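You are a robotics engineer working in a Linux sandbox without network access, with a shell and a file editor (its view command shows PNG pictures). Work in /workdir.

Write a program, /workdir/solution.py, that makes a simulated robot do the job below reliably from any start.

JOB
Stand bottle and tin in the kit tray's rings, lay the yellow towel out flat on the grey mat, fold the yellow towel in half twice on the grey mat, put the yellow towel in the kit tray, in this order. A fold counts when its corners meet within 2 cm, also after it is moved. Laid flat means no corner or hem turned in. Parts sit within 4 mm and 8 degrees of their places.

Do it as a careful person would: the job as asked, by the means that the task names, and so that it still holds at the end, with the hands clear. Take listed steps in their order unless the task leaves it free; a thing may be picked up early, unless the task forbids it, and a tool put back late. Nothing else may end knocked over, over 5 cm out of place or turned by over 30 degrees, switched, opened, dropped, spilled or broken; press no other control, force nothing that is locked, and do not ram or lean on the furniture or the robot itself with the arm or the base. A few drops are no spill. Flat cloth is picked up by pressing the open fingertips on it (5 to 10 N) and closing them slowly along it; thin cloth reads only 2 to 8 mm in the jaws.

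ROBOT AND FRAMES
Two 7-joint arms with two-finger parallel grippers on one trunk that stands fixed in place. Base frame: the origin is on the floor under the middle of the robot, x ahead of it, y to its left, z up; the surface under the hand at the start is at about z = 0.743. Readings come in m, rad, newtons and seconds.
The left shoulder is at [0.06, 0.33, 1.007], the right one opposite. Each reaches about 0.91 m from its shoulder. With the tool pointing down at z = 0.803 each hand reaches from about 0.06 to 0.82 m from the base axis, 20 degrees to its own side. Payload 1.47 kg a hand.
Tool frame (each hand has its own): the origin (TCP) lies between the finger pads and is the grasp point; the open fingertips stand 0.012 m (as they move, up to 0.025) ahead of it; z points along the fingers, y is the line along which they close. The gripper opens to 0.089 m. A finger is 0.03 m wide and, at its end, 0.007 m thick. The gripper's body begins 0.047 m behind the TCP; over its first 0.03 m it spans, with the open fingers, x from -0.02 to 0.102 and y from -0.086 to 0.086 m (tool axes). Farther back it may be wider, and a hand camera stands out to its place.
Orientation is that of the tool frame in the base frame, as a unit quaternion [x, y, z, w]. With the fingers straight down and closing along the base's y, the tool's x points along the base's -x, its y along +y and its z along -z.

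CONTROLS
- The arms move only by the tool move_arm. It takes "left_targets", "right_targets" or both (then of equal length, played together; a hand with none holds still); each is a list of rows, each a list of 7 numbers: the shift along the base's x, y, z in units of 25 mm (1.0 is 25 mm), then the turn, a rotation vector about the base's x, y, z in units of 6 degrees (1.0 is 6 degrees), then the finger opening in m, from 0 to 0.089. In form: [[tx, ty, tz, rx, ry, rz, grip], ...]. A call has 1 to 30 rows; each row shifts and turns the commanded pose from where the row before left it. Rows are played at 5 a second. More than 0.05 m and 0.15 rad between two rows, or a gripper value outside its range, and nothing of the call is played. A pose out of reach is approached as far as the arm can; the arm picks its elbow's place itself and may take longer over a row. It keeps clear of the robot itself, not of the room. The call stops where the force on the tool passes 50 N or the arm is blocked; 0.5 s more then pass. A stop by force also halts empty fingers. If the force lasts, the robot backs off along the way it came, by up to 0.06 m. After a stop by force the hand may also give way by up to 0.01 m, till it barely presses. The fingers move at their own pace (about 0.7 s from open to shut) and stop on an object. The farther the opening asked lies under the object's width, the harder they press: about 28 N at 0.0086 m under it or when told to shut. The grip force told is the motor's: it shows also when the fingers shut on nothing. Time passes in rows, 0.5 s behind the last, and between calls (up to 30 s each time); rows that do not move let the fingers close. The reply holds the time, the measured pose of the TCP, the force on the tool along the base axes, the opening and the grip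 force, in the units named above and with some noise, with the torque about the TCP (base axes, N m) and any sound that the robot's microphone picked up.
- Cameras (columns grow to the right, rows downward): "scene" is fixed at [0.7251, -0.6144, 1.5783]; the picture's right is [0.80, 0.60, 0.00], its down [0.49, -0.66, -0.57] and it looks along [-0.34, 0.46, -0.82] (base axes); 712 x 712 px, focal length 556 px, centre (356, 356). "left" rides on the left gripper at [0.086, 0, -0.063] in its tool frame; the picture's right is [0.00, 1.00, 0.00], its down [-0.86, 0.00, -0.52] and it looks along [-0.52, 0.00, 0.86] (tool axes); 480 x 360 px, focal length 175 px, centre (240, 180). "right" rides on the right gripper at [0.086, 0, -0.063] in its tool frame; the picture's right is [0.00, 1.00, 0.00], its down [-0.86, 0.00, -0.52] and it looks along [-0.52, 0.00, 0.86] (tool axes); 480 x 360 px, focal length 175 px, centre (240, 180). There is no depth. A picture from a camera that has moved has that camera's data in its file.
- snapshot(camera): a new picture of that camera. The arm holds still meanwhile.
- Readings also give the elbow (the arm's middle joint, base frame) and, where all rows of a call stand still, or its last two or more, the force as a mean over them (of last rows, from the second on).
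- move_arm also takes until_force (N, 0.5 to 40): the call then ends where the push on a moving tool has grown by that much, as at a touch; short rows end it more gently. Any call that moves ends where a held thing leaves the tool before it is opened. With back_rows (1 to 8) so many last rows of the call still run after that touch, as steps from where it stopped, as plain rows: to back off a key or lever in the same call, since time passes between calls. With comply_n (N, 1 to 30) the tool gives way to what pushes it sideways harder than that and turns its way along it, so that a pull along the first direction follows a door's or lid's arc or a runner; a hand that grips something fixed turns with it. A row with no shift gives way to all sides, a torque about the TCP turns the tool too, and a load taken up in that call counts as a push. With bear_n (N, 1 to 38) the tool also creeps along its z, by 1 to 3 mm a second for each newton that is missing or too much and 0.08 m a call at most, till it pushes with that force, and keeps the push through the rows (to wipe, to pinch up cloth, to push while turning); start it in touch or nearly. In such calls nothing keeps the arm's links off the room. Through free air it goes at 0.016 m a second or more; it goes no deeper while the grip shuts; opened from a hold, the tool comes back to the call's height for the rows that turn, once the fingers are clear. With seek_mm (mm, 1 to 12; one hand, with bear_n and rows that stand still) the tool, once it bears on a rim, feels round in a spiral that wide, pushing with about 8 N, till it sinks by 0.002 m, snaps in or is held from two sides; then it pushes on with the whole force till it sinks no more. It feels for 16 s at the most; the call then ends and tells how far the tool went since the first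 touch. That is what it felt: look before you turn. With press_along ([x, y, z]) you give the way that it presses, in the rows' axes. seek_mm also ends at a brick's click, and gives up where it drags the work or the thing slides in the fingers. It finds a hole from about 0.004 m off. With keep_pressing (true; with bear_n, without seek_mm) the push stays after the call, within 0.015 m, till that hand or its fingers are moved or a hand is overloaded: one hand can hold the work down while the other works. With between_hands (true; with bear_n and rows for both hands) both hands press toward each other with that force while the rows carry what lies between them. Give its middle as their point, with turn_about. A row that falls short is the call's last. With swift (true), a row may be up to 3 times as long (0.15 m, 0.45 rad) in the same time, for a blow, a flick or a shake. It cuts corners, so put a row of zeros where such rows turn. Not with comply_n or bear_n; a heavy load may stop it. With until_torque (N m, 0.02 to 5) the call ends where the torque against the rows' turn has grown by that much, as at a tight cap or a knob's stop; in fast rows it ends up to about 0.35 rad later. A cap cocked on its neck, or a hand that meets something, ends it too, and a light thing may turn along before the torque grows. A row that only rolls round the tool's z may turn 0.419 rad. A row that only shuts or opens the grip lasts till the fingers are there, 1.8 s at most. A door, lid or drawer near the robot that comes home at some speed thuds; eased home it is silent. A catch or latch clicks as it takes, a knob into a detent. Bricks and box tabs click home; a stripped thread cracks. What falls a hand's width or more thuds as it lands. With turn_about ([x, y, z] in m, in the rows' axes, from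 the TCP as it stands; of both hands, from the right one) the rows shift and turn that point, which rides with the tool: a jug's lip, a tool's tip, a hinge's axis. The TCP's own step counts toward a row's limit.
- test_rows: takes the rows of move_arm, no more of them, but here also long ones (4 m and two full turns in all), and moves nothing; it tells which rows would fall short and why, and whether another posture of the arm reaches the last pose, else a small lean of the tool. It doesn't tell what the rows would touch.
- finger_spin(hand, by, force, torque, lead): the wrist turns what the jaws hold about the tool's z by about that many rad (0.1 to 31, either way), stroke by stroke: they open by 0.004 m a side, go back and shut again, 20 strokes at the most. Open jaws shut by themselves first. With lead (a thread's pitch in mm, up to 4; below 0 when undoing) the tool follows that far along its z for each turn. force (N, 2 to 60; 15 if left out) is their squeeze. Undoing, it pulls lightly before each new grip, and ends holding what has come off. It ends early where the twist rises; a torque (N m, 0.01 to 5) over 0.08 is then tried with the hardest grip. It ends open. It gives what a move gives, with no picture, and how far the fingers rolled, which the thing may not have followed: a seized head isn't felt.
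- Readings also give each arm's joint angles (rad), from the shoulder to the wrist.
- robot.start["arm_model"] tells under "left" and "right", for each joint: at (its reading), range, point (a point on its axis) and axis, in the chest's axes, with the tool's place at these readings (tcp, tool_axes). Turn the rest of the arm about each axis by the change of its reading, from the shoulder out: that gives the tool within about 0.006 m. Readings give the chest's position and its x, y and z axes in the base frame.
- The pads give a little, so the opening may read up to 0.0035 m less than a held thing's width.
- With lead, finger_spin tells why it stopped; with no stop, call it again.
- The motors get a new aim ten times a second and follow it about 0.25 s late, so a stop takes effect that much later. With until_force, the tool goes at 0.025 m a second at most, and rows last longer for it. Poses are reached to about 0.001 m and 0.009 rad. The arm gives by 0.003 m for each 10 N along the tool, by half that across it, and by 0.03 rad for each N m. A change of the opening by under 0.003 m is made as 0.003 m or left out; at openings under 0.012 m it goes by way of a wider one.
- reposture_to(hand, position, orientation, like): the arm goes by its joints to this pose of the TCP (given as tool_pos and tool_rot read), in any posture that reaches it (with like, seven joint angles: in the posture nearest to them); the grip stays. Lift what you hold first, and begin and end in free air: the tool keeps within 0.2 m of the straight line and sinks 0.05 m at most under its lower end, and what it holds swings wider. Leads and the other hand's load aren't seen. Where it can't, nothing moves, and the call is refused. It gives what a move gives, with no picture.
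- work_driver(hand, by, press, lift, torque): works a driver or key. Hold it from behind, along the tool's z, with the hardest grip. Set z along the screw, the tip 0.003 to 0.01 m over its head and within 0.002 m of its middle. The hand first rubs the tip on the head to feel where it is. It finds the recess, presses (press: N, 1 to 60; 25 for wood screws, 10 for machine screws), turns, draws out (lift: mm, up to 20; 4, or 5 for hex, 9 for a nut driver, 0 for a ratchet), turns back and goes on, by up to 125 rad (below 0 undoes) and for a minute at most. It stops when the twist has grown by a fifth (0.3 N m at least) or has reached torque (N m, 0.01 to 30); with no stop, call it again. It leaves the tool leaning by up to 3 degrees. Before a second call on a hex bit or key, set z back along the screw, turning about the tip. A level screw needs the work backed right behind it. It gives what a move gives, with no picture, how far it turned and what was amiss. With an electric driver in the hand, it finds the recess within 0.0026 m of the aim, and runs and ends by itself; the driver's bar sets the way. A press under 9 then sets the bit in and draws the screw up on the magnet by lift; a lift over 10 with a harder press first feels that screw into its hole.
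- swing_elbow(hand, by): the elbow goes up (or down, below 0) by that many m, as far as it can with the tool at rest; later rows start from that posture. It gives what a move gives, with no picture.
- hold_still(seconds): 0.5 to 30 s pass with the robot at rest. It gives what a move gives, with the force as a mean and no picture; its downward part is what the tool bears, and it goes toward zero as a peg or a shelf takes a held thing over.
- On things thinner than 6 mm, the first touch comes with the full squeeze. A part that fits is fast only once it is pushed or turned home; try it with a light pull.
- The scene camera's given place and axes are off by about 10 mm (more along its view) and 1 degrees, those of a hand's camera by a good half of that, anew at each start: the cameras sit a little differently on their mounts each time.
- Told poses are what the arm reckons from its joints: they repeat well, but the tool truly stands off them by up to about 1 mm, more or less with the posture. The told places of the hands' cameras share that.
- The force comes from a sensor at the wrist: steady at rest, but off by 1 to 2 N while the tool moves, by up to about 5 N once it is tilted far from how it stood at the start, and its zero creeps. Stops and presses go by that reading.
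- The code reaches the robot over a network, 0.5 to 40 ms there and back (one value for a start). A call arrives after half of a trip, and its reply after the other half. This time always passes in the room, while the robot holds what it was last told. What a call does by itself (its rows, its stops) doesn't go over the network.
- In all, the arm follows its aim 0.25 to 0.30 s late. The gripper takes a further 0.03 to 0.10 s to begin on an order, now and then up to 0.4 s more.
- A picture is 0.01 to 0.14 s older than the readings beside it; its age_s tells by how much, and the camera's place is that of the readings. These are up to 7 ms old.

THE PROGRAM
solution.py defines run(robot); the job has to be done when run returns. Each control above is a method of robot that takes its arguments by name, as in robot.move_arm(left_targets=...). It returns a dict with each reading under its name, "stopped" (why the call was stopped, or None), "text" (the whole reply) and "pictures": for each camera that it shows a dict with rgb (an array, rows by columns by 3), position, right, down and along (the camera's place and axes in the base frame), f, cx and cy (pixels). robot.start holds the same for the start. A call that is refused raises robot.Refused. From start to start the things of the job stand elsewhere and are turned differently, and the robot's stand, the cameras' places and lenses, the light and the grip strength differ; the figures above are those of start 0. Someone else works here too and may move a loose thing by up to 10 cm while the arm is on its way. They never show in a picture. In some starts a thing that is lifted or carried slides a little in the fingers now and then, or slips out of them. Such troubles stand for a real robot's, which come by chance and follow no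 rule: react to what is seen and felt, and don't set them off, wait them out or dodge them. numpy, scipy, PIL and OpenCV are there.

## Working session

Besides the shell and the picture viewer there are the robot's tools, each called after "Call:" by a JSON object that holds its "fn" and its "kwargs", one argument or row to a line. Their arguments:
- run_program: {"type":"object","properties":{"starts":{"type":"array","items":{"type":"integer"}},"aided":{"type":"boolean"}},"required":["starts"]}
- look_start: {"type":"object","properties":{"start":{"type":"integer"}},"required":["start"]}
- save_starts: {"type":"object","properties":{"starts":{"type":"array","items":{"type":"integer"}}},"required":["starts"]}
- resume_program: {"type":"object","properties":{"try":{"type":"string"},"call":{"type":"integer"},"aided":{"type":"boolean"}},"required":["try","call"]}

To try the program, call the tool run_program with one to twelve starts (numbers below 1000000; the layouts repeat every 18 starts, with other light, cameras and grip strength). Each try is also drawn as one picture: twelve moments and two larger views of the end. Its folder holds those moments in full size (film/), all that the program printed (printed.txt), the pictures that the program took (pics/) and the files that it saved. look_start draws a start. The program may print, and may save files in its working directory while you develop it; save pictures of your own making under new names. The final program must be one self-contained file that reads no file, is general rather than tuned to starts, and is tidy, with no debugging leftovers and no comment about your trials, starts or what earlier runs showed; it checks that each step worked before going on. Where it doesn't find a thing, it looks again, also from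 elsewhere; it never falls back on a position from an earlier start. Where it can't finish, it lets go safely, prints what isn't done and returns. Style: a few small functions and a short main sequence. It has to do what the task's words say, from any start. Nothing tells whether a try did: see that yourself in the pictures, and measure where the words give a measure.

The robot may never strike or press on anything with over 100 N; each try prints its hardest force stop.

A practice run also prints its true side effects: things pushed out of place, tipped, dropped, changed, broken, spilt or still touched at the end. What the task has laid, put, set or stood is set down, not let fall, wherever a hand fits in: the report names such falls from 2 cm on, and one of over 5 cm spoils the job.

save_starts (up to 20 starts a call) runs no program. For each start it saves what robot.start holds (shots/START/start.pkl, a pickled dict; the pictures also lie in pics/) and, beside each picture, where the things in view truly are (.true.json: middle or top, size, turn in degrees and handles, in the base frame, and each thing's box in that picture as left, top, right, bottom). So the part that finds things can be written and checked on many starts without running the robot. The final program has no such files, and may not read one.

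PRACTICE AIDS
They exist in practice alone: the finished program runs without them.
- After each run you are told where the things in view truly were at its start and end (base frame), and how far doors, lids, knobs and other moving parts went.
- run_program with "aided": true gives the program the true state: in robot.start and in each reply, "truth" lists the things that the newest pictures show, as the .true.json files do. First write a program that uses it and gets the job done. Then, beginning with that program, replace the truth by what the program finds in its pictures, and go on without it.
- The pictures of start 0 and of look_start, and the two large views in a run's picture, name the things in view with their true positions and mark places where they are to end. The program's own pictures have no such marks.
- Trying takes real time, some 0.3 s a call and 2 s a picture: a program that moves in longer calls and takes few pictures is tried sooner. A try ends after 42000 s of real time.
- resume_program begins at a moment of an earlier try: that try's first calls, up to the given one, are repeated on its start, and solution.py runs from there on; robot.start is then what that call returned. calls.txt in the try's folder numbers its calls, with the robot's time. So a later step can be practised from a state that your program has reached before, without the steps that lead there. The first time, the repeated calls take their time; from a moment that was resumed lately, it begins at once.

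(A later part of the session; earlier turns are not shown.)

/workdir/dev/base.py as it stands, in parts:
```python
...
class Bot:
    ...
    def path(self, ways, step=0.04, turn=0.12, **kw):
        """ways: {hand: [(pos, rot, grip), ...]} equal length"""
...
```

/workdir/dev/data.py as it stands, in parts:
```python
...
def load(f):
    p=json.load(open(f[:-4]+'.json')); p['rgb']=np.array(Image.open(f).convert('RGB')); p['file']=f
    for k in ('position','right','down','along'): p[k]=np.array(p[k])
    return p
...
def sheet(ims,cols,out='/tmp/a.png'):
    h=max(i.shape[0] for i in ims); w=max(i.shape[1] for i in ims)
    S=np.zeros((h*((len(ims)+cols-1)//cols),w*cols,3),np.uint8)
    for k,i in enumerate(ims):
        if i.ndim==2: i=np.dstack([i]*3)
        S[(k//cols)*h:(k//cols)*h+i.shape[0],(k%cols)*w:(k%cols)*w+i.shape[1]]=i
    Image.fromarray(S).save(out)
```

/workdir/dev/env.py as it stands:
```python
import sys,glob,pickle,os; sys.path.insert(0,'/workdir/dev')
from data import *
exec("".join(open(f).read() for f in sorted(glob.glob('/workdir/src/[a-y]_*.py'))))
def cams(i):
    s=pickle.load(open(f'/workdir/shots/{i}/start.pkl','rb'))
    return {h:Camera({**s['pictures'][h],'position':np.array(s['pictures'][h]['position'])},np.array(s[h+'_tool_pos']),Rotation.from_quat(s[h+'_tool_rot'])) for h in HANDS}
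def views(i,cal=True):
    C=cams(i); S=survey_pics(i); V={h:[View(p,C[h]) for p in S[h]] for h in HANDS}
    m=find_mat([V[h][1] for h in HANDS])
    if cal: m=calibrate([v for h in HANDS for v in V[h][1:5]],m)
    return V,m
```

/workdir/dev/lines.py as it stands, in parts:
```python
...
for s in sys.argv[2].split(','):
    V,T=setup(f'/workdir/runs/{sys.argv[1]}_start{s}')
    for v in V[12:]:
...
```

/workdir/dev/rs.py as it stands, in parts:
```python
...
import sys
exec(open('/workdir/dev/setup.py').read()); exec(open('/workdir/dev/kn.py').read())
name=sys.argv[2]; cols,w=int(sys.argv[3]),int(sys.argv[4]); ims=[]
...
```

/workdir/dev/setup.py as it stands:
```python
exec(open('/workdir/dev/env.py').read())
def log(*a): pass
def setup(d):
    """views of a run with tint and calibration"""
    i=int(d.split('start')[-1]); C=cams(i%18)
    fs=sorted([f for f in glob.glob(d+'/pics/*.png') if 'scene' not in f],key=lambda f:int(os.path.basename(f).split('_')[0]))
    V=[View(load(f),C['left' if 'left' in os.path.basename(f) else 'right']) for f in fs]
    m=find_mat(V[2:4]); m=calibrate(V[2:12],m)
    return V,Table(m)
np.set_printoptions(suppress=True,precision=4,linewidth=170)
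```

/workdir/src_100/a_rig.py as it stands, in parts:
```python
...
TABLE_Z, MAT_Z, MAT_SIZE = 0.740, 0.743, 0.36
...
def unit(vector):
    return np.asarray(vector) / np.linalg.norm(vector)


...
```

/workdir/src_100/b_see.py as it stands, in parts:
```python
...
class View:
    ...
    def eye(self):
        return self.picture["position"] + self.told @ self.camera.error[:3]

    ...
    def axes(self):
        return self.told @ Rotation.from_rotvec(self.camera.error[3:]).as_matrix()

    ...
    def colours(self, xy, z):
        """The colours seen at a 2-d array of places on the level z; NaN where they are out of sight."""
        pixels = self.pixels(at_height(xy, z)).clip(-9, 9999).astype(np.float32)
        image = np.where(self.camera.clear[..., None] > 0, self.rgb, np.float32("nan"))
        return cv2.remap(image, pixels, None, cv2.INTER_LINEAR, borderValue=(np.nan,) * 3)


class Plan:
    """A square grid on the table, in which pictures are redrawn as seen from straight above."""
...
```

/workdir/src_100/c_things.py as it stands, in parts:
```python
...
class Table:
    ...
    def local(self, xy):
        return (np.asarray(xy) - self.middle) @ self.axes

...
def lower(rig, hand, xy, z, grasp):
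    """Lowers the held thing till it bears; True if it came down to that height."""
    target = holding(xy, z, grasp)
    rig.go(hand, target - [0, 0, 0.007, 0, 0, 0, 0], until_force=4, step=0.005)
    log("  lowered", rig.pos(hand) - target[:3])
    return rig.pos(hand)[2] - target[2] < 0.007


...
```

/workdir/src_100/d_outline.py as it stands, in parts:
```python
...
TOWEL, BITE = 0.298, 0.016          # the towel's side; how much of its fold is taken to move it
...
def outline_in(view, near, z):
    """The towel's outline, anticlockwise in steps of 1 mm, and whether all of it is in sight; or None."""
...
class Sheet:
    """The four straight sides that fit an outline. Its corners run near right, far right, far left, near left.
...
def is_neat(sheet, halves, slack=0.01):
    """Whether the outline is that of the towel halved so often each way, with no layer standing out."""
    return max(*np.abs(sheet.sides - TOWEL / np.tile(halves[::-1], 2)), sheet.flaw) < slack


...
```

View /tmp/b.png

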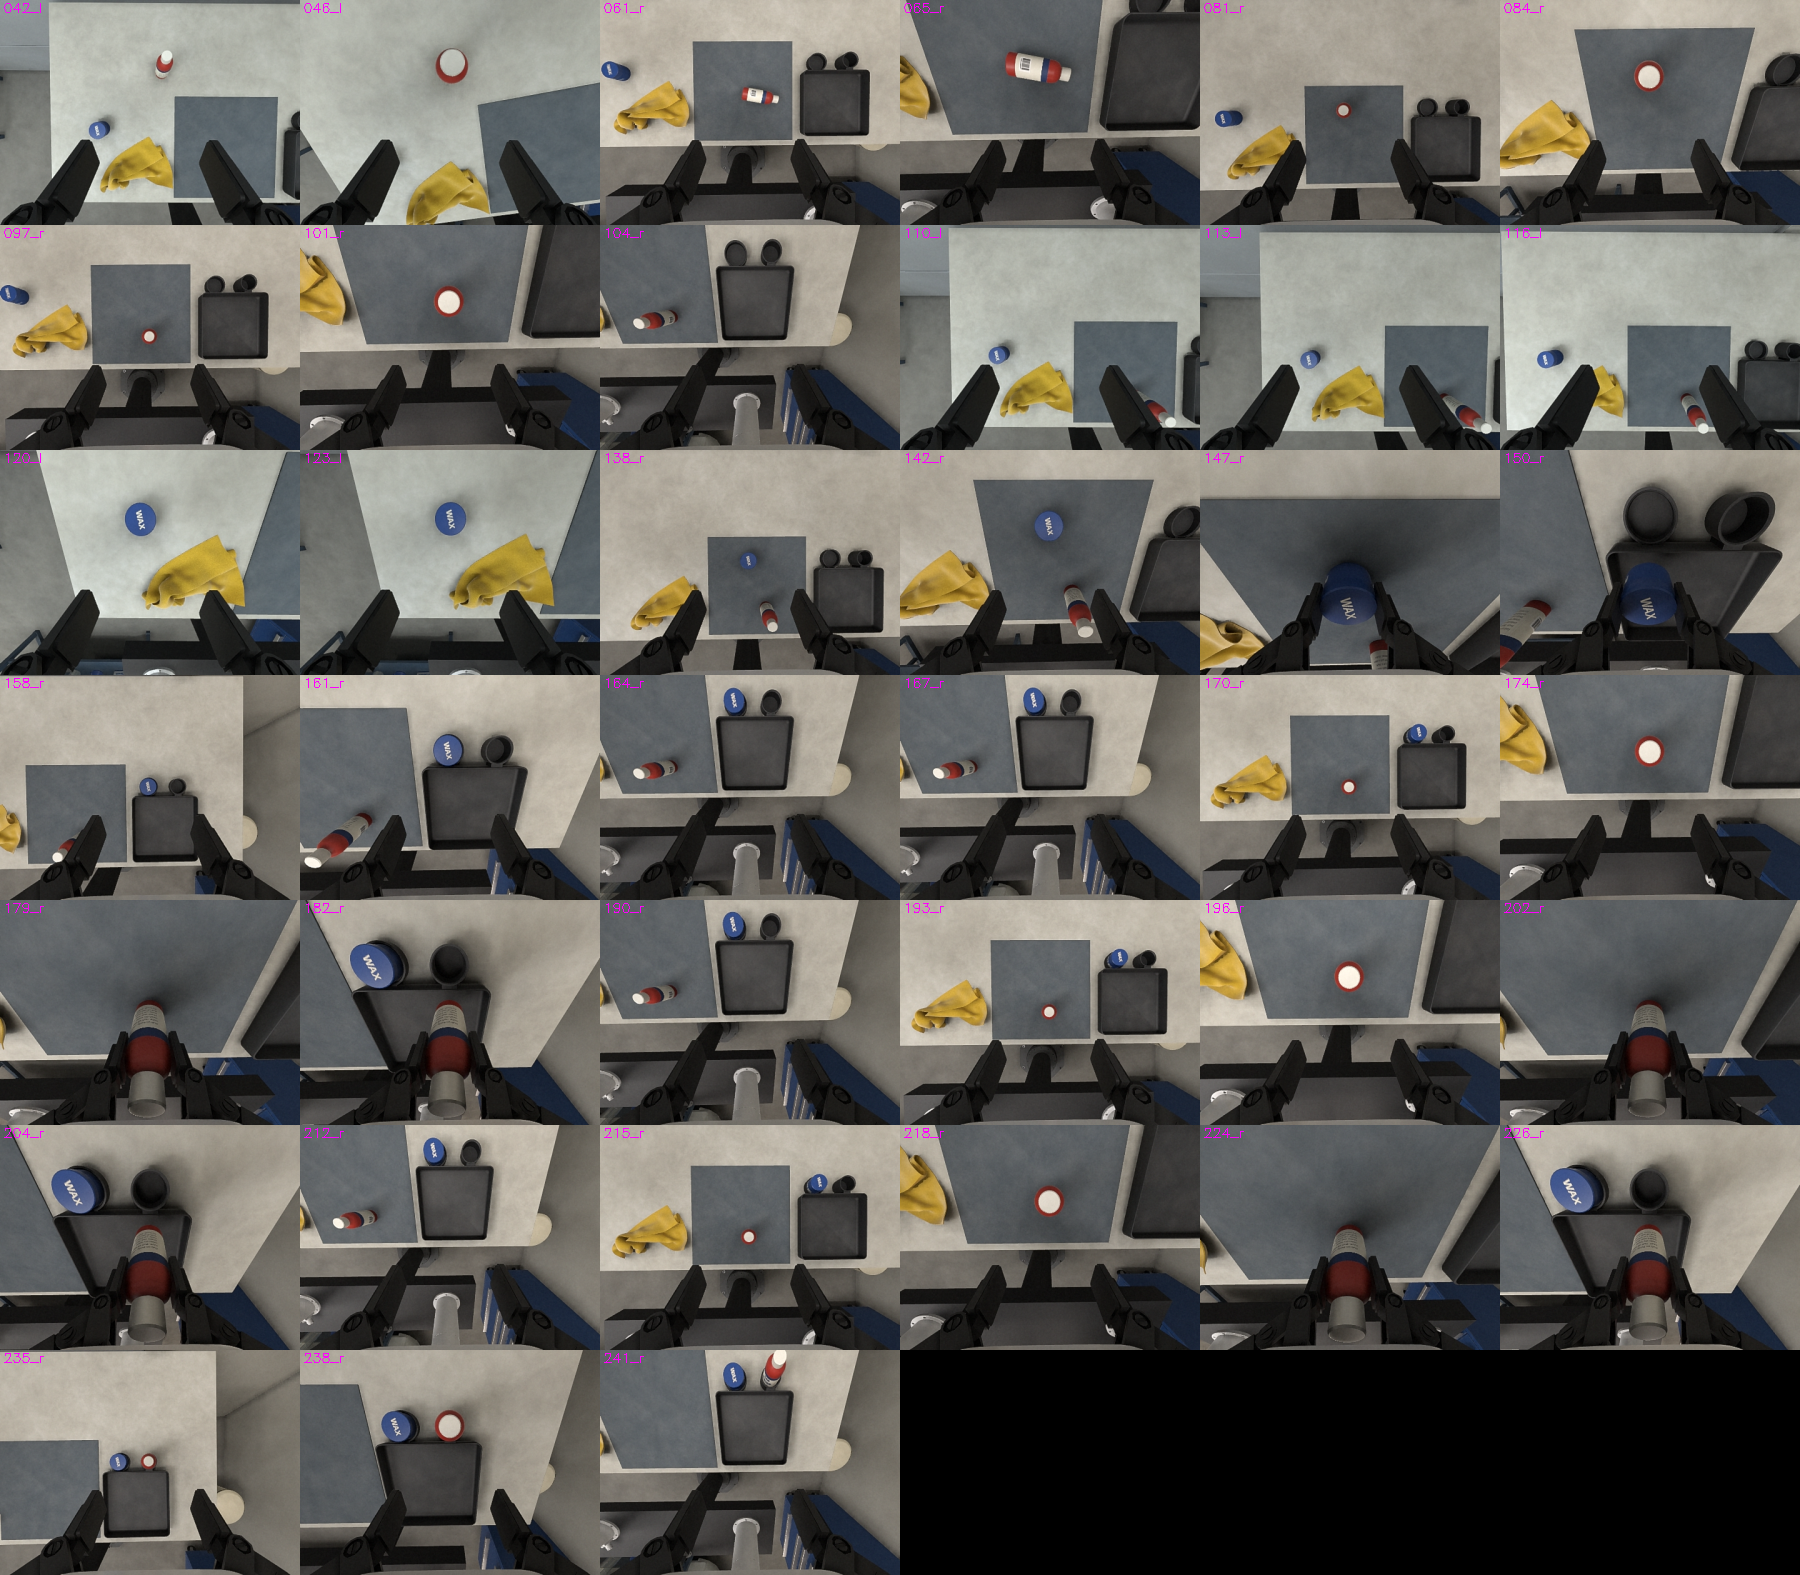

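View /tmp/c.png

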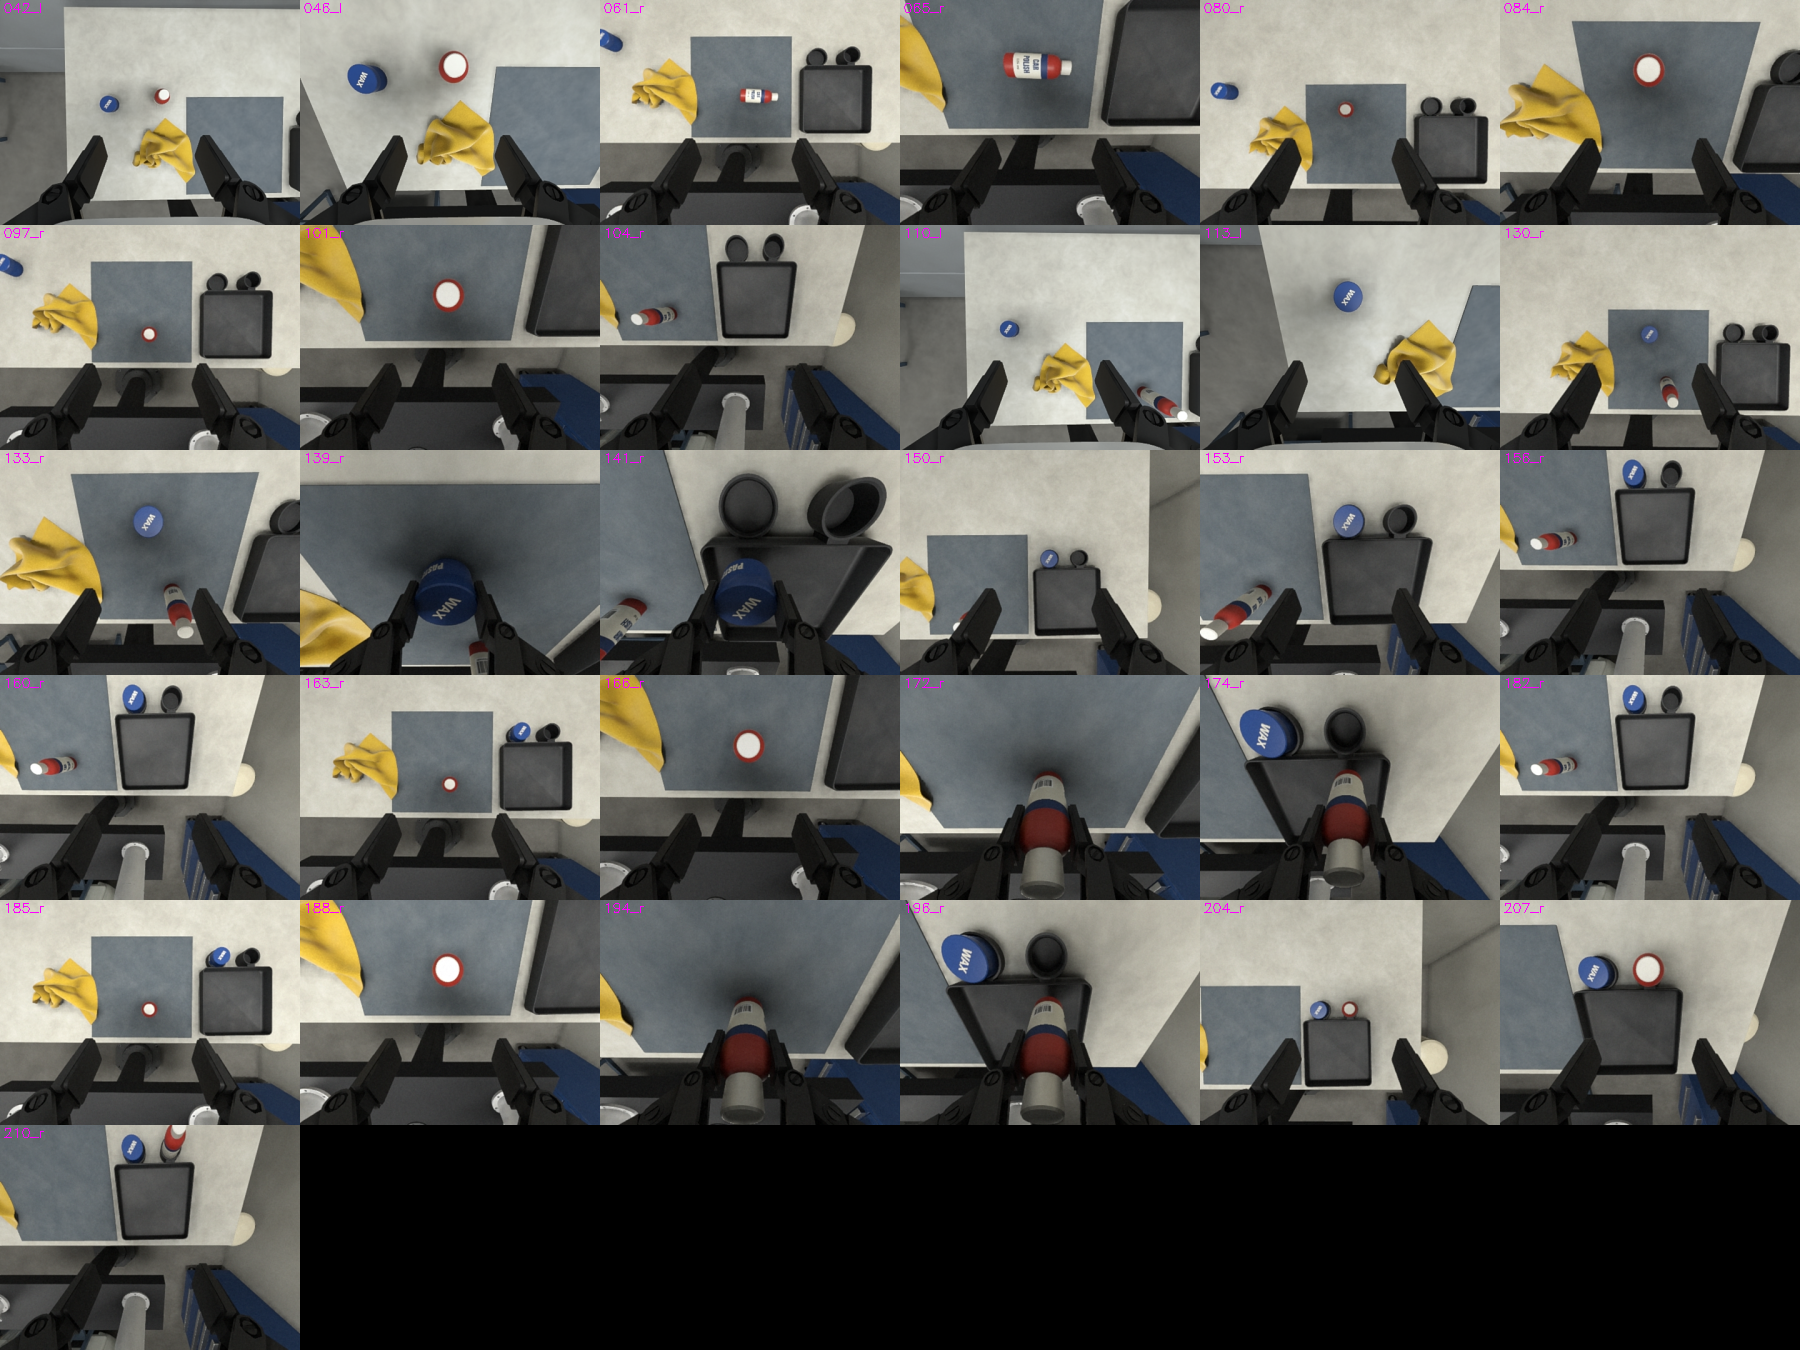

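View /tmp/a.png

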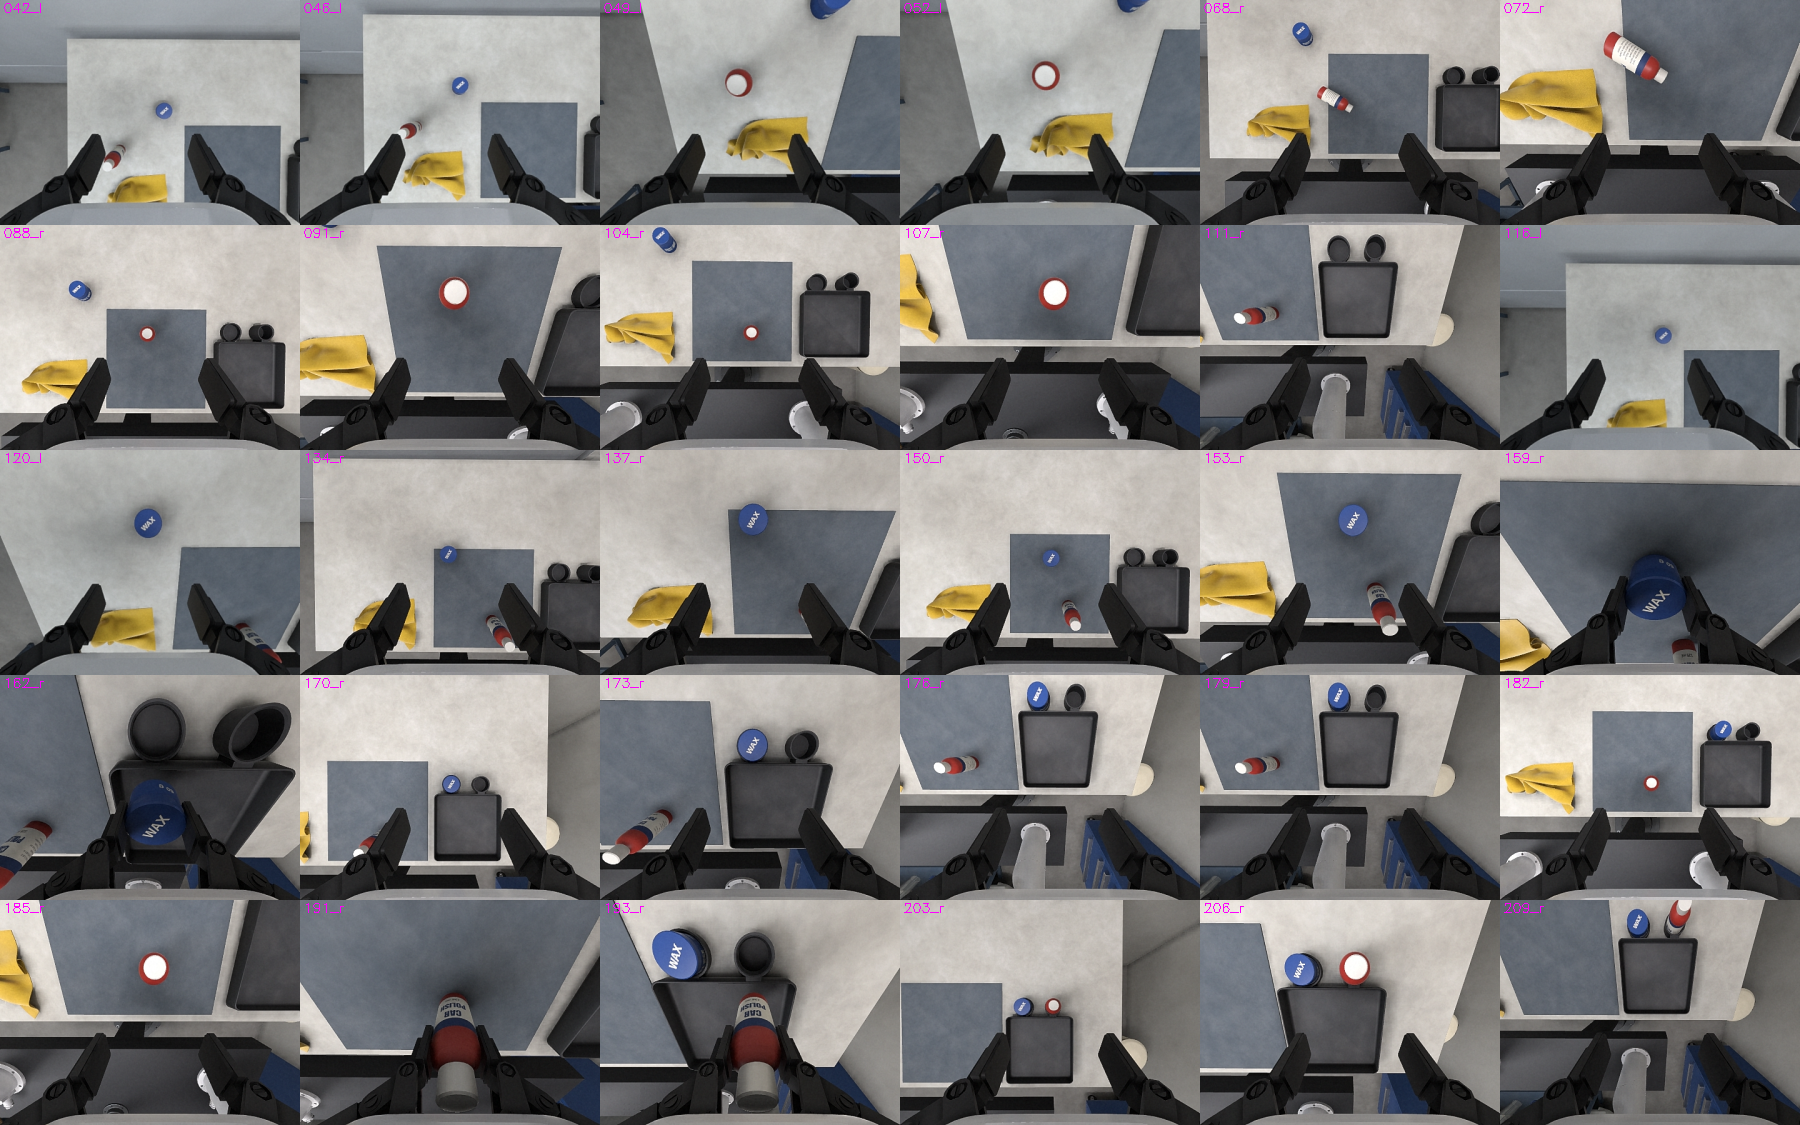

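```bash
cd /workdir; cat > dev/flats.py <<'EOF'
"""flats.py run starts: corners of the last accepted flat towel of each start, and measures of all top views"""
import sys
exec(open('/workdir/dev/setup.py').read())
ims=[]
for s in sys.argv[2].split(','):
    d=f'/workdir/runs/{sys.argv[1]}_start{s}'; V,T=setup(d); seq=[]
    for v in V[12:]:
        if v.eye[2]>1.03 and abs(v.axes[2,2]+np.cos(np.radians(16.2)))<0.01:
            z=MAT_Z+(0.001 if v.eye[2]>1.1 else 0.004)
            line,whole=outline_in(v,v.eye[:2],z)
            if line is None or not whole: continue
            try: seq.append((v,Sheet(line)))
            except Exception as e: pass
    flat=[(v,sh) for v,sh in seq if sh.sides.min()>TOWEL-.009 and sh.flaw<.012][-1]
    after=[x for x in seq[[i for i,x in enumerate(seq) if x[0] is flat[0]][0]:]]
    print(s,' | '.join(f"{os.path.basename(v.picture['file'])[:3]} {(sh.sides*1000).round().astype(int)} f{sh.flaw*1000:.0f}"+(f" b{(sh.blunt*1000).astype(int)} m{np.abs(T.local(sh.corners)).max()*1000:.0f}" if i==0 else '') for i,(v,sh) in enumerate(after)))
    v,sh=flat
    for k in range(4):
        pl=Plan(sh.corners[k]+0.015*unit(sh.middle-sh.corners[k]),0.07,0.07/150*.9999)
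        im=np.nan_to_num(v.colours(pl.xy,MAT_Z))[::-1,::-1].clip(0,255).astype(np.uint8).copy()
        cv2.putText(im,f'{s} {k} b{int(sh.blunt[k]*1000)}',(3,12),0,0.4,(255,0,255)); ims.append(im)
sheet(ims,12)
EOF
python3 dev/flats.py 100 78,79,80,81,82,83,84,85,86,87,88,89
```

```text
78 408 [295 299 301 298] f6 b[25 20 20 21] m159 | 427 [299 151 299 151] f7 | 456 [154 148 152 156] f7 | 472 [155 151 153 156] f7
79 216 [296 299 300 299] f5 b[22 21 19 19] m160 | 236 [300 149 298 149] f5 | 266 [153 151 153 151] f4 | 283 [153 151 153 149] f3
80 393 [296 297 301 299] f6 b[19 18 21 21] m161 | 412 [297 150 298 150] f7 | 441 [151 149 154 149] f5 | 458 [152 151 152 148] f5
81 483 [301 296 292 300] f6 b[21 19 17 22] m163 | 502 [303 149 294 150] f6 | 530 [153 149 153 149] f6 | 546 [153 151 153 151] f4
82 401 [303 298 293 300] f6 b[20 19 20 19] m164 | 420 [301 150 298 150] f6 | 446 [156 149 152 149] f5 | 463 [154 151 154 151] f4
83 230 [297 299 299 298] f5 b[20 20 21 21] m158 | 250 [297 150 297 150] f4 | 279 [151 148 154 149] f7 | 296 [154 150 155 155] f6
84 315 [297 296 297 295] f4 b[20 18 20 19] m165 | 334 [299 148 299 148] f5 | 363 [149 145 155 153] f5 | 380 [153 151 153 151] f4
85 249 [298 302 300 294] f4 b[21 17 20 20] m162 | 268 [299 149 294 149] f6 | 295 [152 149 152 152] f8 | 312 [154 151 153 152] f5
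86 532 [295 297 301 298] f7 b[18 22 19 18] m160 | 550 [298 150 295 150] f5 | 578 [148 147 152 151] f4 | 584 [149 149 144 151] f4 | 595 [153 151 153 152] f6
87 222 [298 299 298 295] f7 b[21 21 19 19] m159 | 242 [298 151 299 148] f4 | 271 [152 149 152 149] f4 | 289 [154 151 154 150] f5
88 365 [294 298 301 298] f10 b[21 21 20 21] m159 | 384 [302 149 295 149] f5 | 410 [154 150 152 150] f9 | 427 [155 151 152 151] f8
89 220 [293 300 299 293] f6 b[19 18 18 19] m158 | 240 [297 148 297 148] f5 | 268 [152 146 153 150] f5 | 285 [155 149 154 155] f5
```

View /tmp/a.png

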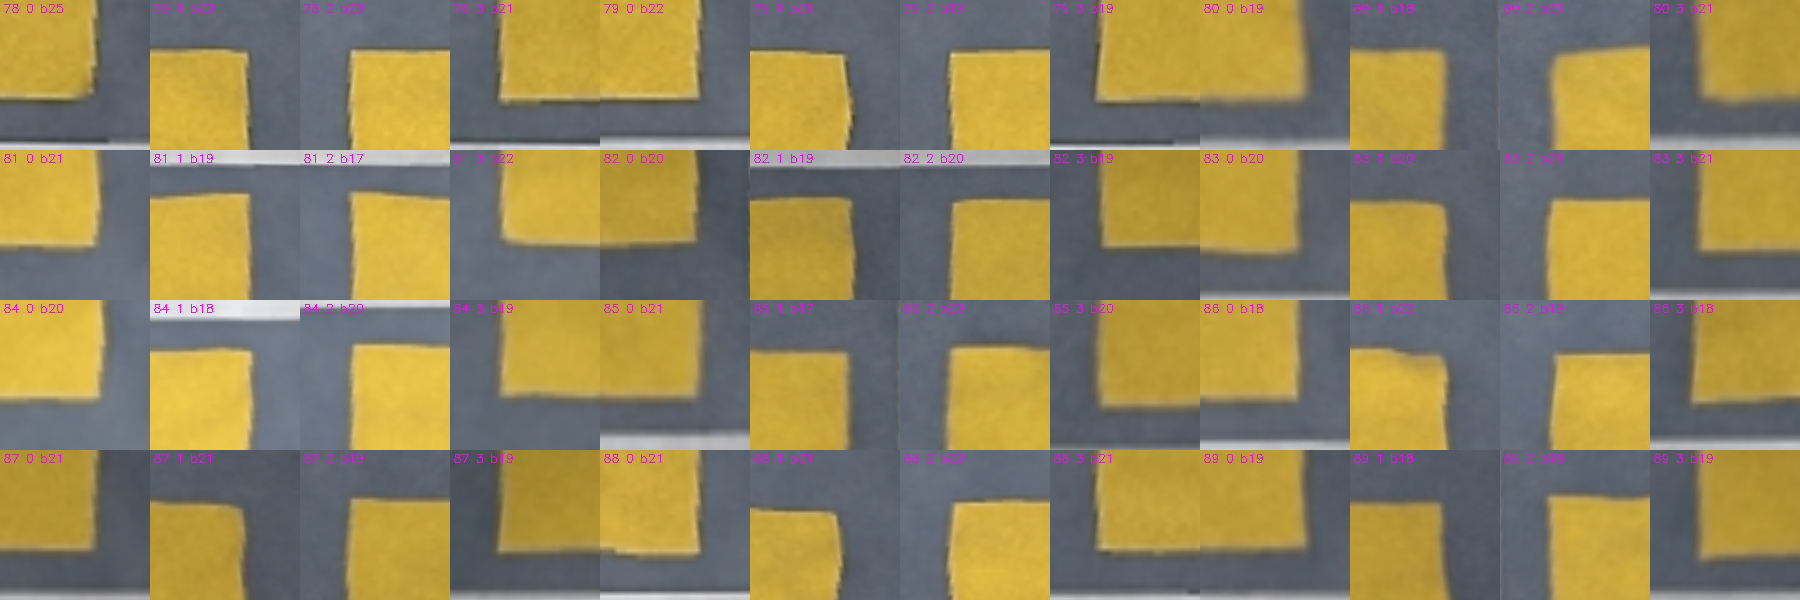

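```bash
cd /workdir; for f in runs/0{89,94,99}_start*/log.txt; do grep -A4 "^nip" $f | grep "^nip\|RESULT\|neat" | sed -E 's/^@ RESULT ([0-9]+)\S* \[\[.*\]\] /R@\1 /' | tr '\n' ' ' | sed 's/nip/\n nip/g' | sed "s|^ nip|${f:5:11} nip|" | grep -v "^$"; echo; done | grep -v "^$" | cut -c1-170
```

```text
089_start36 nip .0019 [.4125 -.1918 .7705] 
089_start36 nip .0036 [.4122 -.1821 .7705] R@741 .27 .768 10:17 20:18 21:8 30:6 31:19 32:17 neat? [.1701 .1508 .1536 .1534] .01 True 
089_start37 nip .0043 [.4061 -.1402 .7706] R@618 .26 .762 10:5 20:15 21:18 30:14 31:17 32:7 neat? [.1499 .15 .1559 .1502] .0039 True 
089_start39 nip .0059 [.5627 -.2409 .7739] R@624 .26 .759 10:3 20:5 21:8 30:2 31:5 32:6 neat? [.1564 .1498 .1516 .1515] .0082 True 
089_start42 nip .0044 [.5546 -.2438 .7707] R@438 .26 .758 10:6 20:4 21:3 30:1 31:7 32:4 neat? [.1517 .1495 .1542 .1504] .004 True 
089_start45 nip .0055 [.4578 -.0404 .7708] R@489 .26 .76 10:4 20:12 21:12 30:9 31:10 32:6 neat? [.1556 .1511 .1537 .151] .0058 True 
089_start48 nip .0048 [.5082 -.191 .7713] R@521 .27 .759 10:9 20:10 21:5 30:5 31:8 32:7 neat? [.1543 .1498 .1543 .1554] .0062 True 
089_start49 nip .0043 [.5615 -.1932 .7703] R@523 .25 .758 10:3 20:4 21:3 30:5 31:5 32:7 neat? [.1538 .1508 .1538 .1496] .0059 True 
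089_start53 nip .0043 [.4569 -.1918 .7705] R@535 .26 .758 10:5 20:2 21:2 30:3 31:5 32:3 neat? [.1531 .1509 .1531 .1506] .0054 True 
094_start54 nip .0044 [.4043 -.1892 .7706] R@455 .27 .759 10:8 20:6 21:2 30:3 31:7 32:4 neat? [.1539 .1489 .1543 .1553] .0052 True 
094_start55 nip .0056 [.4062 -.1401 .7706] R@408 .26 .758 10:8 20:3 21:5 30:2 31:7 32:3 neat? [.1541 .151 .1541 .1508] .0052 True 
094_start56 nip .0044 [.513 -.0929 .7707] R@629 .27 .758 10:5 20:3 21:3 30:1 31:6 32:4 neat? [.1545 .1499 .1528 .1532] .0061 True 
094_start57 nip .006 [.5603 -.2462 .7733] R@386 .27 .766 10:21 20:26 21:9 30:24 31:9 32:3 neat? [.1589 .143 .155 .1658] .0179 True 
094_start57 nip .0044 [.5652 -.2449 .7706] R@673 .26 .758 10:7 20:5 21:5 30:3 31:4 32:3 neat? [.1537 .1498 .1537 .1542] .0045 True 
094_start59 nip .0053 [.4091 -.193 .7717] R@899 .27 .759 10:4 20:3 21:3 30:3 31:5 32:2 neat? [.1542 .1507 .1541 .1516] .0049 True 
094_start60 nip .008 [.5626 -.2396 .773] R@493 .27 .765 10:24 20:25 21:6 30:25 31:7 32:1 neat? [.1574 .1442 .1537 .1685] .02 True 
094_start61 nip .0044 [.4608 -.0931 .7709] R@362 .24 .758 10:10 20:7 21:6 30:4 31:10 32:7 neat? [.1531 .1475 .1532 .1514] .0041 True 
094_start62 nip .0049 [.4082 -.1425 .7705] R@541 .27 .76 10:8 20:8 21:3 30:4 31:11 32:11 neat? [.1533 .1512 .1551 .152] .0044 True 
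094_start64 nip .0043 [.5122 -.1417 .771] R@386 .26 .758 10:7 20:6 21:2 30:2 31:5 32:5 neat? [.1536 .1519 .1535 .1499] .0049 True 
094_start65 nip .0045 [.4085 -.1436 .7709] R@523 .26 .757 10:2 20:4 21:3 30:1 31:4 32:5 neat? [.1541 .1509 .1538 .1506] .0063 True 
099_start66 nip .005 [.5135 -.1948 .7705] R@878 .26 .76 10:3 20:3 21:5 30:4 31:7 32:4 neat? [.1552 .1498 .1519 .1526] .0061 True 
099_start68 nip .0053 [.4083 -.1937 .7713] R@499 .27 .758 10:6 20:4 21:6 30:1 31:6 32:2 neat? [.1545 .1505 .1549 .1531] .0057 True 
099_start69 nip .0059 [.406 -.2416 .771] R@482 .26 .76 10:7 20:3 21:7 30:3 31:8 32:2 neat? [.1566 .1514 .1527 .15] .0071 True 
099_start70 nip .0043 [.4144 -.1418 .7709] R@896 .27 .758 10:2 20:3 21:2 30:5 31:5 32:5 neat? [.1554 .1487 .153 .1548] .0043 True 
099_start71 nip .0048 [.456 -.1956 .7721] R@477 .26 .758 10:6 20:4 21:5 30:3 31:5 32:2 neat? [.154 .1487 .1541 .154] .0048 True 
099_start72 nip .0048 [.4061 -.1923 .7701] R@496 .27 .758 10:7 20:5 21:4 30:3 31:5 32:2 neat? [.1531 .1496 .1533 .1532] .0054 True 
099_start73 nip .0027 [.4108 -.1451 .774] 
099_start73 nip .0049 [.4083 -.1395 .7708] R@483 .26 .766 10:9 20:13 21:5 30:16 31:19 32:19 neat? [.161 .1501 .1477 .1522] .0097 True 
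099_start73 nip .0041 [.4117 -.1446 .7719] R@749 .26 .761 10:6 20:7 21:1 30:6 31:7 32:7 neat? [.1571 .1499 .1496 .1516] .0086 True 
099_start74 nip .0043 [.5065 -.09 .7715] R@483 .26 .759 10:5 20:3 21:3 30:1 31:5 32:2 neat? [.1535 .1468 .1538 .1519] .0037 True 
099_start75 nip .0041 [.5654 -.2464 .7707] R@535 .27 .758 10:6 20:5 21:5 30:1 31:5 32:4 neat? [.1538 .1509 .1549 .1514] .0038 True 
099_start76 nip .0045 [.5124 -.1434 .7713] R@733 .26 .758 10:6 20:2 21:3 30:1 31:6 32:3 neat? [.1552 .151 .1531 .1519] .0048 True 
099_start77 nip .0036 [.4081 -.1939 .7726] R@568 .27 .761 10:12 20:14 21:3 30:11 31:5 32:3 neat? [.1503 .1459 .1549 .1583] .0069 True 
```

```bash
cd /workdir; cat > dev/packs.py <<'EOF'
"""packs.py: all views of the packet in the tray"""
import sys,pickle
exec(open('/workdir/dev/setup.py').read())
out=[]
for d in sorted(sum([glob.glob(f'/workdir/runs/{r}_start*') for r in sys.argv[1].split(',')],[])):
    try: V,T=setup(d)
    except Exception as e: print(d,e); continue
    for v in V[12:]:
        if 1.03<v.eye[2]<1.06 and abs(v.axes[2,2]+np.cos(np.radians(16.2)))<0.01 and T.local(v.eye[:2])[1]<-.25:
            line,whole=outline_in(v,v.eye[:2],MAT_Z+.004)
            if line is None or not whole: continue
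            sh=Sheet(line)
            if abs(T.local(sh.middle)[1]+.31)>.04: continue
            pl=Plan(sh.middle,.2,.001*.99999)
            out.append((d[14:].replace('start',''),os.path.basename(v.picture['file'])[:3],is_neat(sh,(2,2)),sh.corners,pl.xy,v.colours(pl.xy,MAT_Z+.004)))
pickle.dump(out,open(sys.argv[2],'wb'))
EOF
(python3 dev/packs.py 089,094 /tmp/p1.pkl & python3 dev/packs.py 099,100 /tmp/p2.pkl; wait); python3 - <<'EOF'
import pickle,cv2,numpy as np
P=pickle.load(open('/tmp/p1.pkl','rb'))+pickle.load(open('/tmp/p2.pkl','rb')); ims=[]
for n,f,ok,c,xy,col in P:
    if not ok: continue
    im=np.nan_to_num(col)[::-1,::-1,::-1].clip(0,255).astype(np.uint8).copy(); cv2.putText(im,f'{n} {f} {int(ok)}',(3,12),0,.4,(255,0,255)); ims.append(im)
while len(ims)%9: ims.append(ims[0]*0)
cv2.imwrite('/tmp/a.png',np.vstack([np.hstack(ims[i:i+9]) for i in range(0,len(ims),9)])); print(len(P))
EOF
```

```text
44
```

View /tmp/a.png

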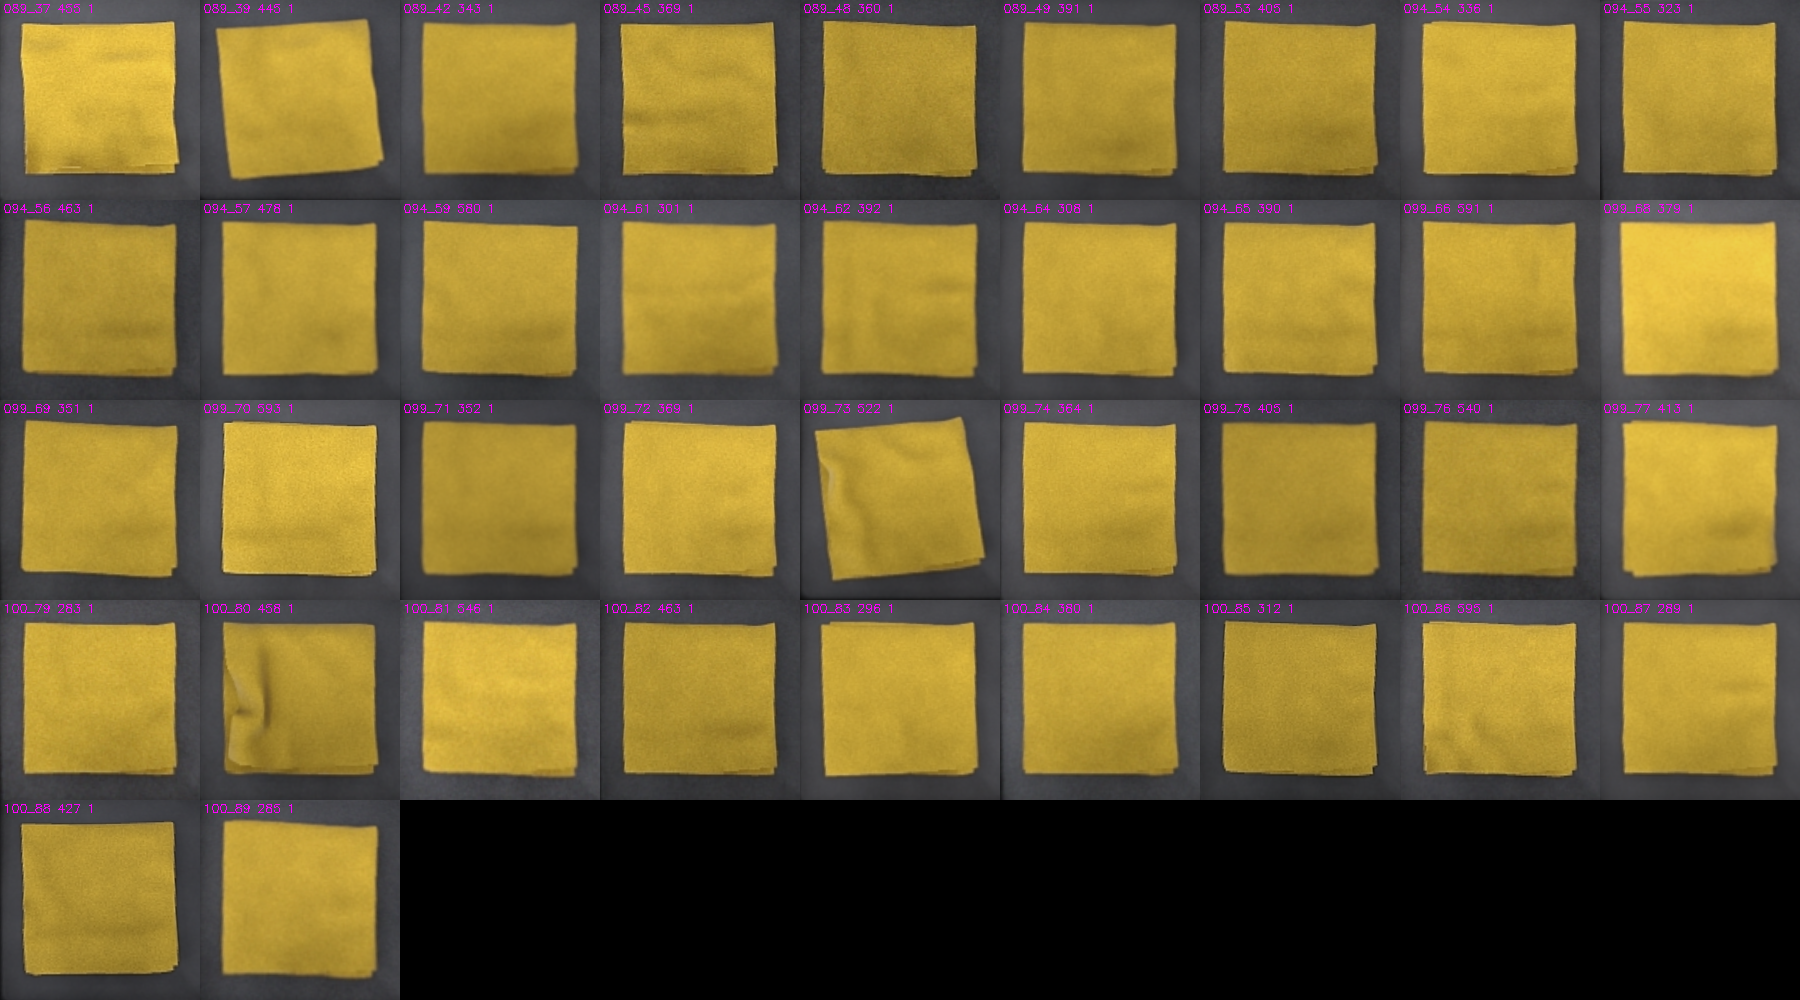

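```bash
cd /workdir; cat > dev/groove.py <<'EOF'
import sys
exec(open('/workdir/dev/setup.py').read())
def groove(view, sheet):
    inner = sheet.middle + 0.92 * (sheet.corners - sheet.middle)
    grid = np.linspace(np.linspace(*inner[[0, 3]], 140), np.linspace(*inner[[1, 2]], 140), 140)
    shade = ndimage.gaussian_filter(view.colours(grid, MAT_Z + 0.004)[..., :2].sum(-1), 1.5)
    return np.max(ndimage.grey_closing(shade, 15) / shade - 1)
for d in sorted(sum([glob.glob(f'/workdir/runs/{r}_start*') for r in sys.argv[1].split(',')],[])):
    try: V,T=setup(d)
    except Exception as e: print(d,e); continue
    out=[]
    for v in V[12:]:
        if 1.03<v.eye[2]<1.06 and abs(v.axes[2,2]+np.cos(np.radians(16.2)))<0.01:
            line,whole=outline_in(v,v.eye[:2],MAT_Z+.004)
            if line is None or not whole: continue
            try: sh=Sheet(line)
            except Exception: continue
            k='H' if is_neat(sh,(2,1)) else None if not is_neat(sh,(2,2),.025) else 'T' if abs(T.local(sh.middle)[1]+.31)<.04 else 'Q'
            if k: out.append(f"{k if k=='H' or is_neat(sh,(2,2)) else k.lower()}{100*groove(v,sh):.0f}")
    print(d[14:].replace('start',''),*out)
EOF
(python3 dev/groove.py 089,094 > /tmp/g1 & python3 dev/groove.py 099,100 > /tmp/g2; wait); cat /tmp/g1 /tmp/g2 | awk '{printf "%s;  ", $0}'
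```

```text
089_36 H7 Q20 H5 Q27 t82;  089_37 H9 Q11 T22;  089_39 H6 Q9 T22;  089_40 H6 Q14;  089_42 H5 Q12 T12;  089_43 H41;  089_44;  089_45 H8 Q28 T12;  089_48 H6 Q59 T6;  089_49 H6 Q24 T21;  089_50;  089_53 H6 H6 T21;  094_54 H18 Q14 T14;  094_55 H6 Q14 T9;  094_56 H5 H5 Q11 T17;  094_57 H7 q132 t62 H5 Q7 T7;  094_58;  094_59 T7;  094_60 H4 Q82 t46 H12;  094_61 H5 Q9 T13;  094_62 H4 Q11 T7;  094_63;  094_64 H4 Q12 T10;  094_65 H7 Q9 T8;  099_66 H5 Q14 T20;  099_67;  099_68 H5 Q24 T6;  099_69 H5 Q7 T9;  099_70 H6 H5 Q16 T7;  099_71 H6 Q7 T7;  099_72 H5 Q8 T10;  099_73 H5 Q21 t98 H9 Q24 T48;  099_74 H6 Q7 T10;  099_75 H6 Q10 T5;  099_76 H6 H6 Q11 T17;  099_77 T18;  100_78 H7 Q6 H6 Q47;  100_79 H5 Q8 T12;  100_80 H5 Q18 H11 Q13 T40;  100_81 H8 H6 Q15 T16;  100_82 H5 H5 Q17 T16;  100_83 H5 Q7 T7;  100_84 H5 Q7 T8;  100_85 H4 Q10 T13;  100_86 H5 Q81 t160 H7 Q9 T10;  100_87 H6 Q14 T13;  100_88 H7 Q18 T8;  100_89 H5 Q6 T8;  
```

```bash
cd /workdir; sed -i 's/0\.92 \* (sheet/0.85 * (sheet/; s/, 140)/, 128)/g' dev/groove.py; (python3 dev/groove.py 089,094 > /tmp/g1 & python3 dev/groove.py 099,100 > /tmp/g2; wait); cat /tmp/g1 /tmp/g2 | awk '{printf "%s;  ", $0}'
```

```text
089_36 H7 Q8 H6 Q7 t27;  089_37 H9 Q11 T12;  089_39 H8 Q8 T7;  089_40 H5 Q15;  089_42 H5 Q8 T5;  089_43 H9;  089_44;  089_45 H9 Q16 T11;  089_48 H6 Q9 T6;  089_49 H5 Q31 T7;  089_50;  089_53 H4 H5 T6;  094_54 H8 Q14 T6;  094_55 H5 Q9 T5;  094_56 H5 H5 Q7 T8;  094_57 H7 q17 t128 H5 Q7 T6;  094_58;  094_59 T6;  094_60 H4 Q12 t131 H12;  094_61 H4 Q9 T5;  094_62 H5 Q10 T7;  094_63;  094_64 H5 Q9 T5;  094_65 H7 Q9 T6;  099_66 H6 Q8 T6;  099_67;  099_68 H5 Q8 T4;  099_69 H5 Q7 T6;  099_70 H6 H5 Q16 T6;  099_71 H5 Q7 T5;  099_72 H6 Q7 T6;  099_73 H5 Q10 t42 H10 Q13 T9;  099_74 H5 Q7 T6;  099_75 H6 Q9 T5;  099_76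 H5 H5 Q11 T6;  099_77 T7;  100_78 H6 Q6 H5 Q15;  100_79 H5 Q6 T6;  100_80 H6 Q8 H6 Q10 T41;  100_81 H8 H6 Q8 T6;  100_82 H5 H5 Q10 T8;  100_83 H4 Q7 T6;  100_84 H5 Q7 T5;  100_85 H4 Q7 T5;  100_86 H4 Q6 t11 H7 Q8 T9;  100_87 H4 Q8 T6;  100_88 H6 Q11 T8;  100_89 H5 Q6 T6;  
```

```bash
cd /workdir; cat dev/nip.py; ls runs/100_start80/pics | tail -12 | tr '\n' ' '; tail -22 runs/100_start80/calls.txt | tr '\n' ';'
```

```text
"""nip.py run starts: pictures round the nip"""
import sys,re
exec(open('/workdir/dev/setup.py').read())
ims=[]
for s in sys.argv[2].split(','):
    d=f'/workdir/runs/{sys.argv[1]}_start{s}'; V,T=setup(d)
    idx=[i for i,v in enumerate(V) if i>14 and 'right' in v.picture['file'] and 'right' in V[i-1].picture['file'] and 'right' in V[i-2].picture['file'] and v.picture['position'][2]<0.86 and V[i-1].picture['position'][2]<0.93 and abs(v.picture['right'][1])>0.9 and abs(v.eye[1]-T.middle[1]+0.09)<0.03]
    for i in idx:
        tops=[j for j in range(len(V)) if V[j].eye[2]>1.0 and abs(V[j].axes[2,2]+np.cos(np.radians(16.2)))<0.01]
        def top(j):
            v=V[j]; line,_=outline_in(v,v.eye[:2],MAT_Z); c=(line.min(0)+line.max(0))/2; pl=Plan(c,0.22,0.22/340*0.9999)
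            return np.nan_to_num(v.colours(pl.xy,MAT_Z+.004))[::-1,::-1].clip(0,255).astype(np.uint8)[:340,:340].copy()
        def near(j): return cv2.resize(V[j].picture['rgb'][90:330,120:360],(340,340),interpolation=cv2.INTER_CUBIC)
        row=[top(max(j for j in tops if j<i-2)),near(i-1),near(i),top(min(j for j in tops if j>i))]
        cv2.putText(row[0],s+' '+os.path.basename(V[i].picture['file'])[:3],(3,14),0,0.5,(255,0,255)); ims+=row
sheet(ims,4)
424_left.json 424_left.png 427_right.json 427_right.png 441_left.json 441_left.png 446_right.json 446_right.png 449_right.json 449_right.png 458_right.json 458_right.png 391 667.3 s move_arm;392 671.6 s reposture_to;393 672.9 s move_arm;394 673.0 s snapshot;395 675.8 s reposture_to;396 676.6 s move_arm;397 678.2 s reposture_to;398 679.0 s move_arm;399 679.0 s snapshot;400 680.7 s reposture_to;401 682.1 s move_arm;402 682.1 s snapshot;403 683.3 s move_arm;404 685.7 s move_arm;405 687.3 s move_arm;406 691.9 s move_arm;407 694.3 s move_arm;408 695.9 s reposture_to;409 697.3 s move_arm;410 697.3 s snapshot;411 699.3 s reposture_to;412 700.1 s move_arm;
```

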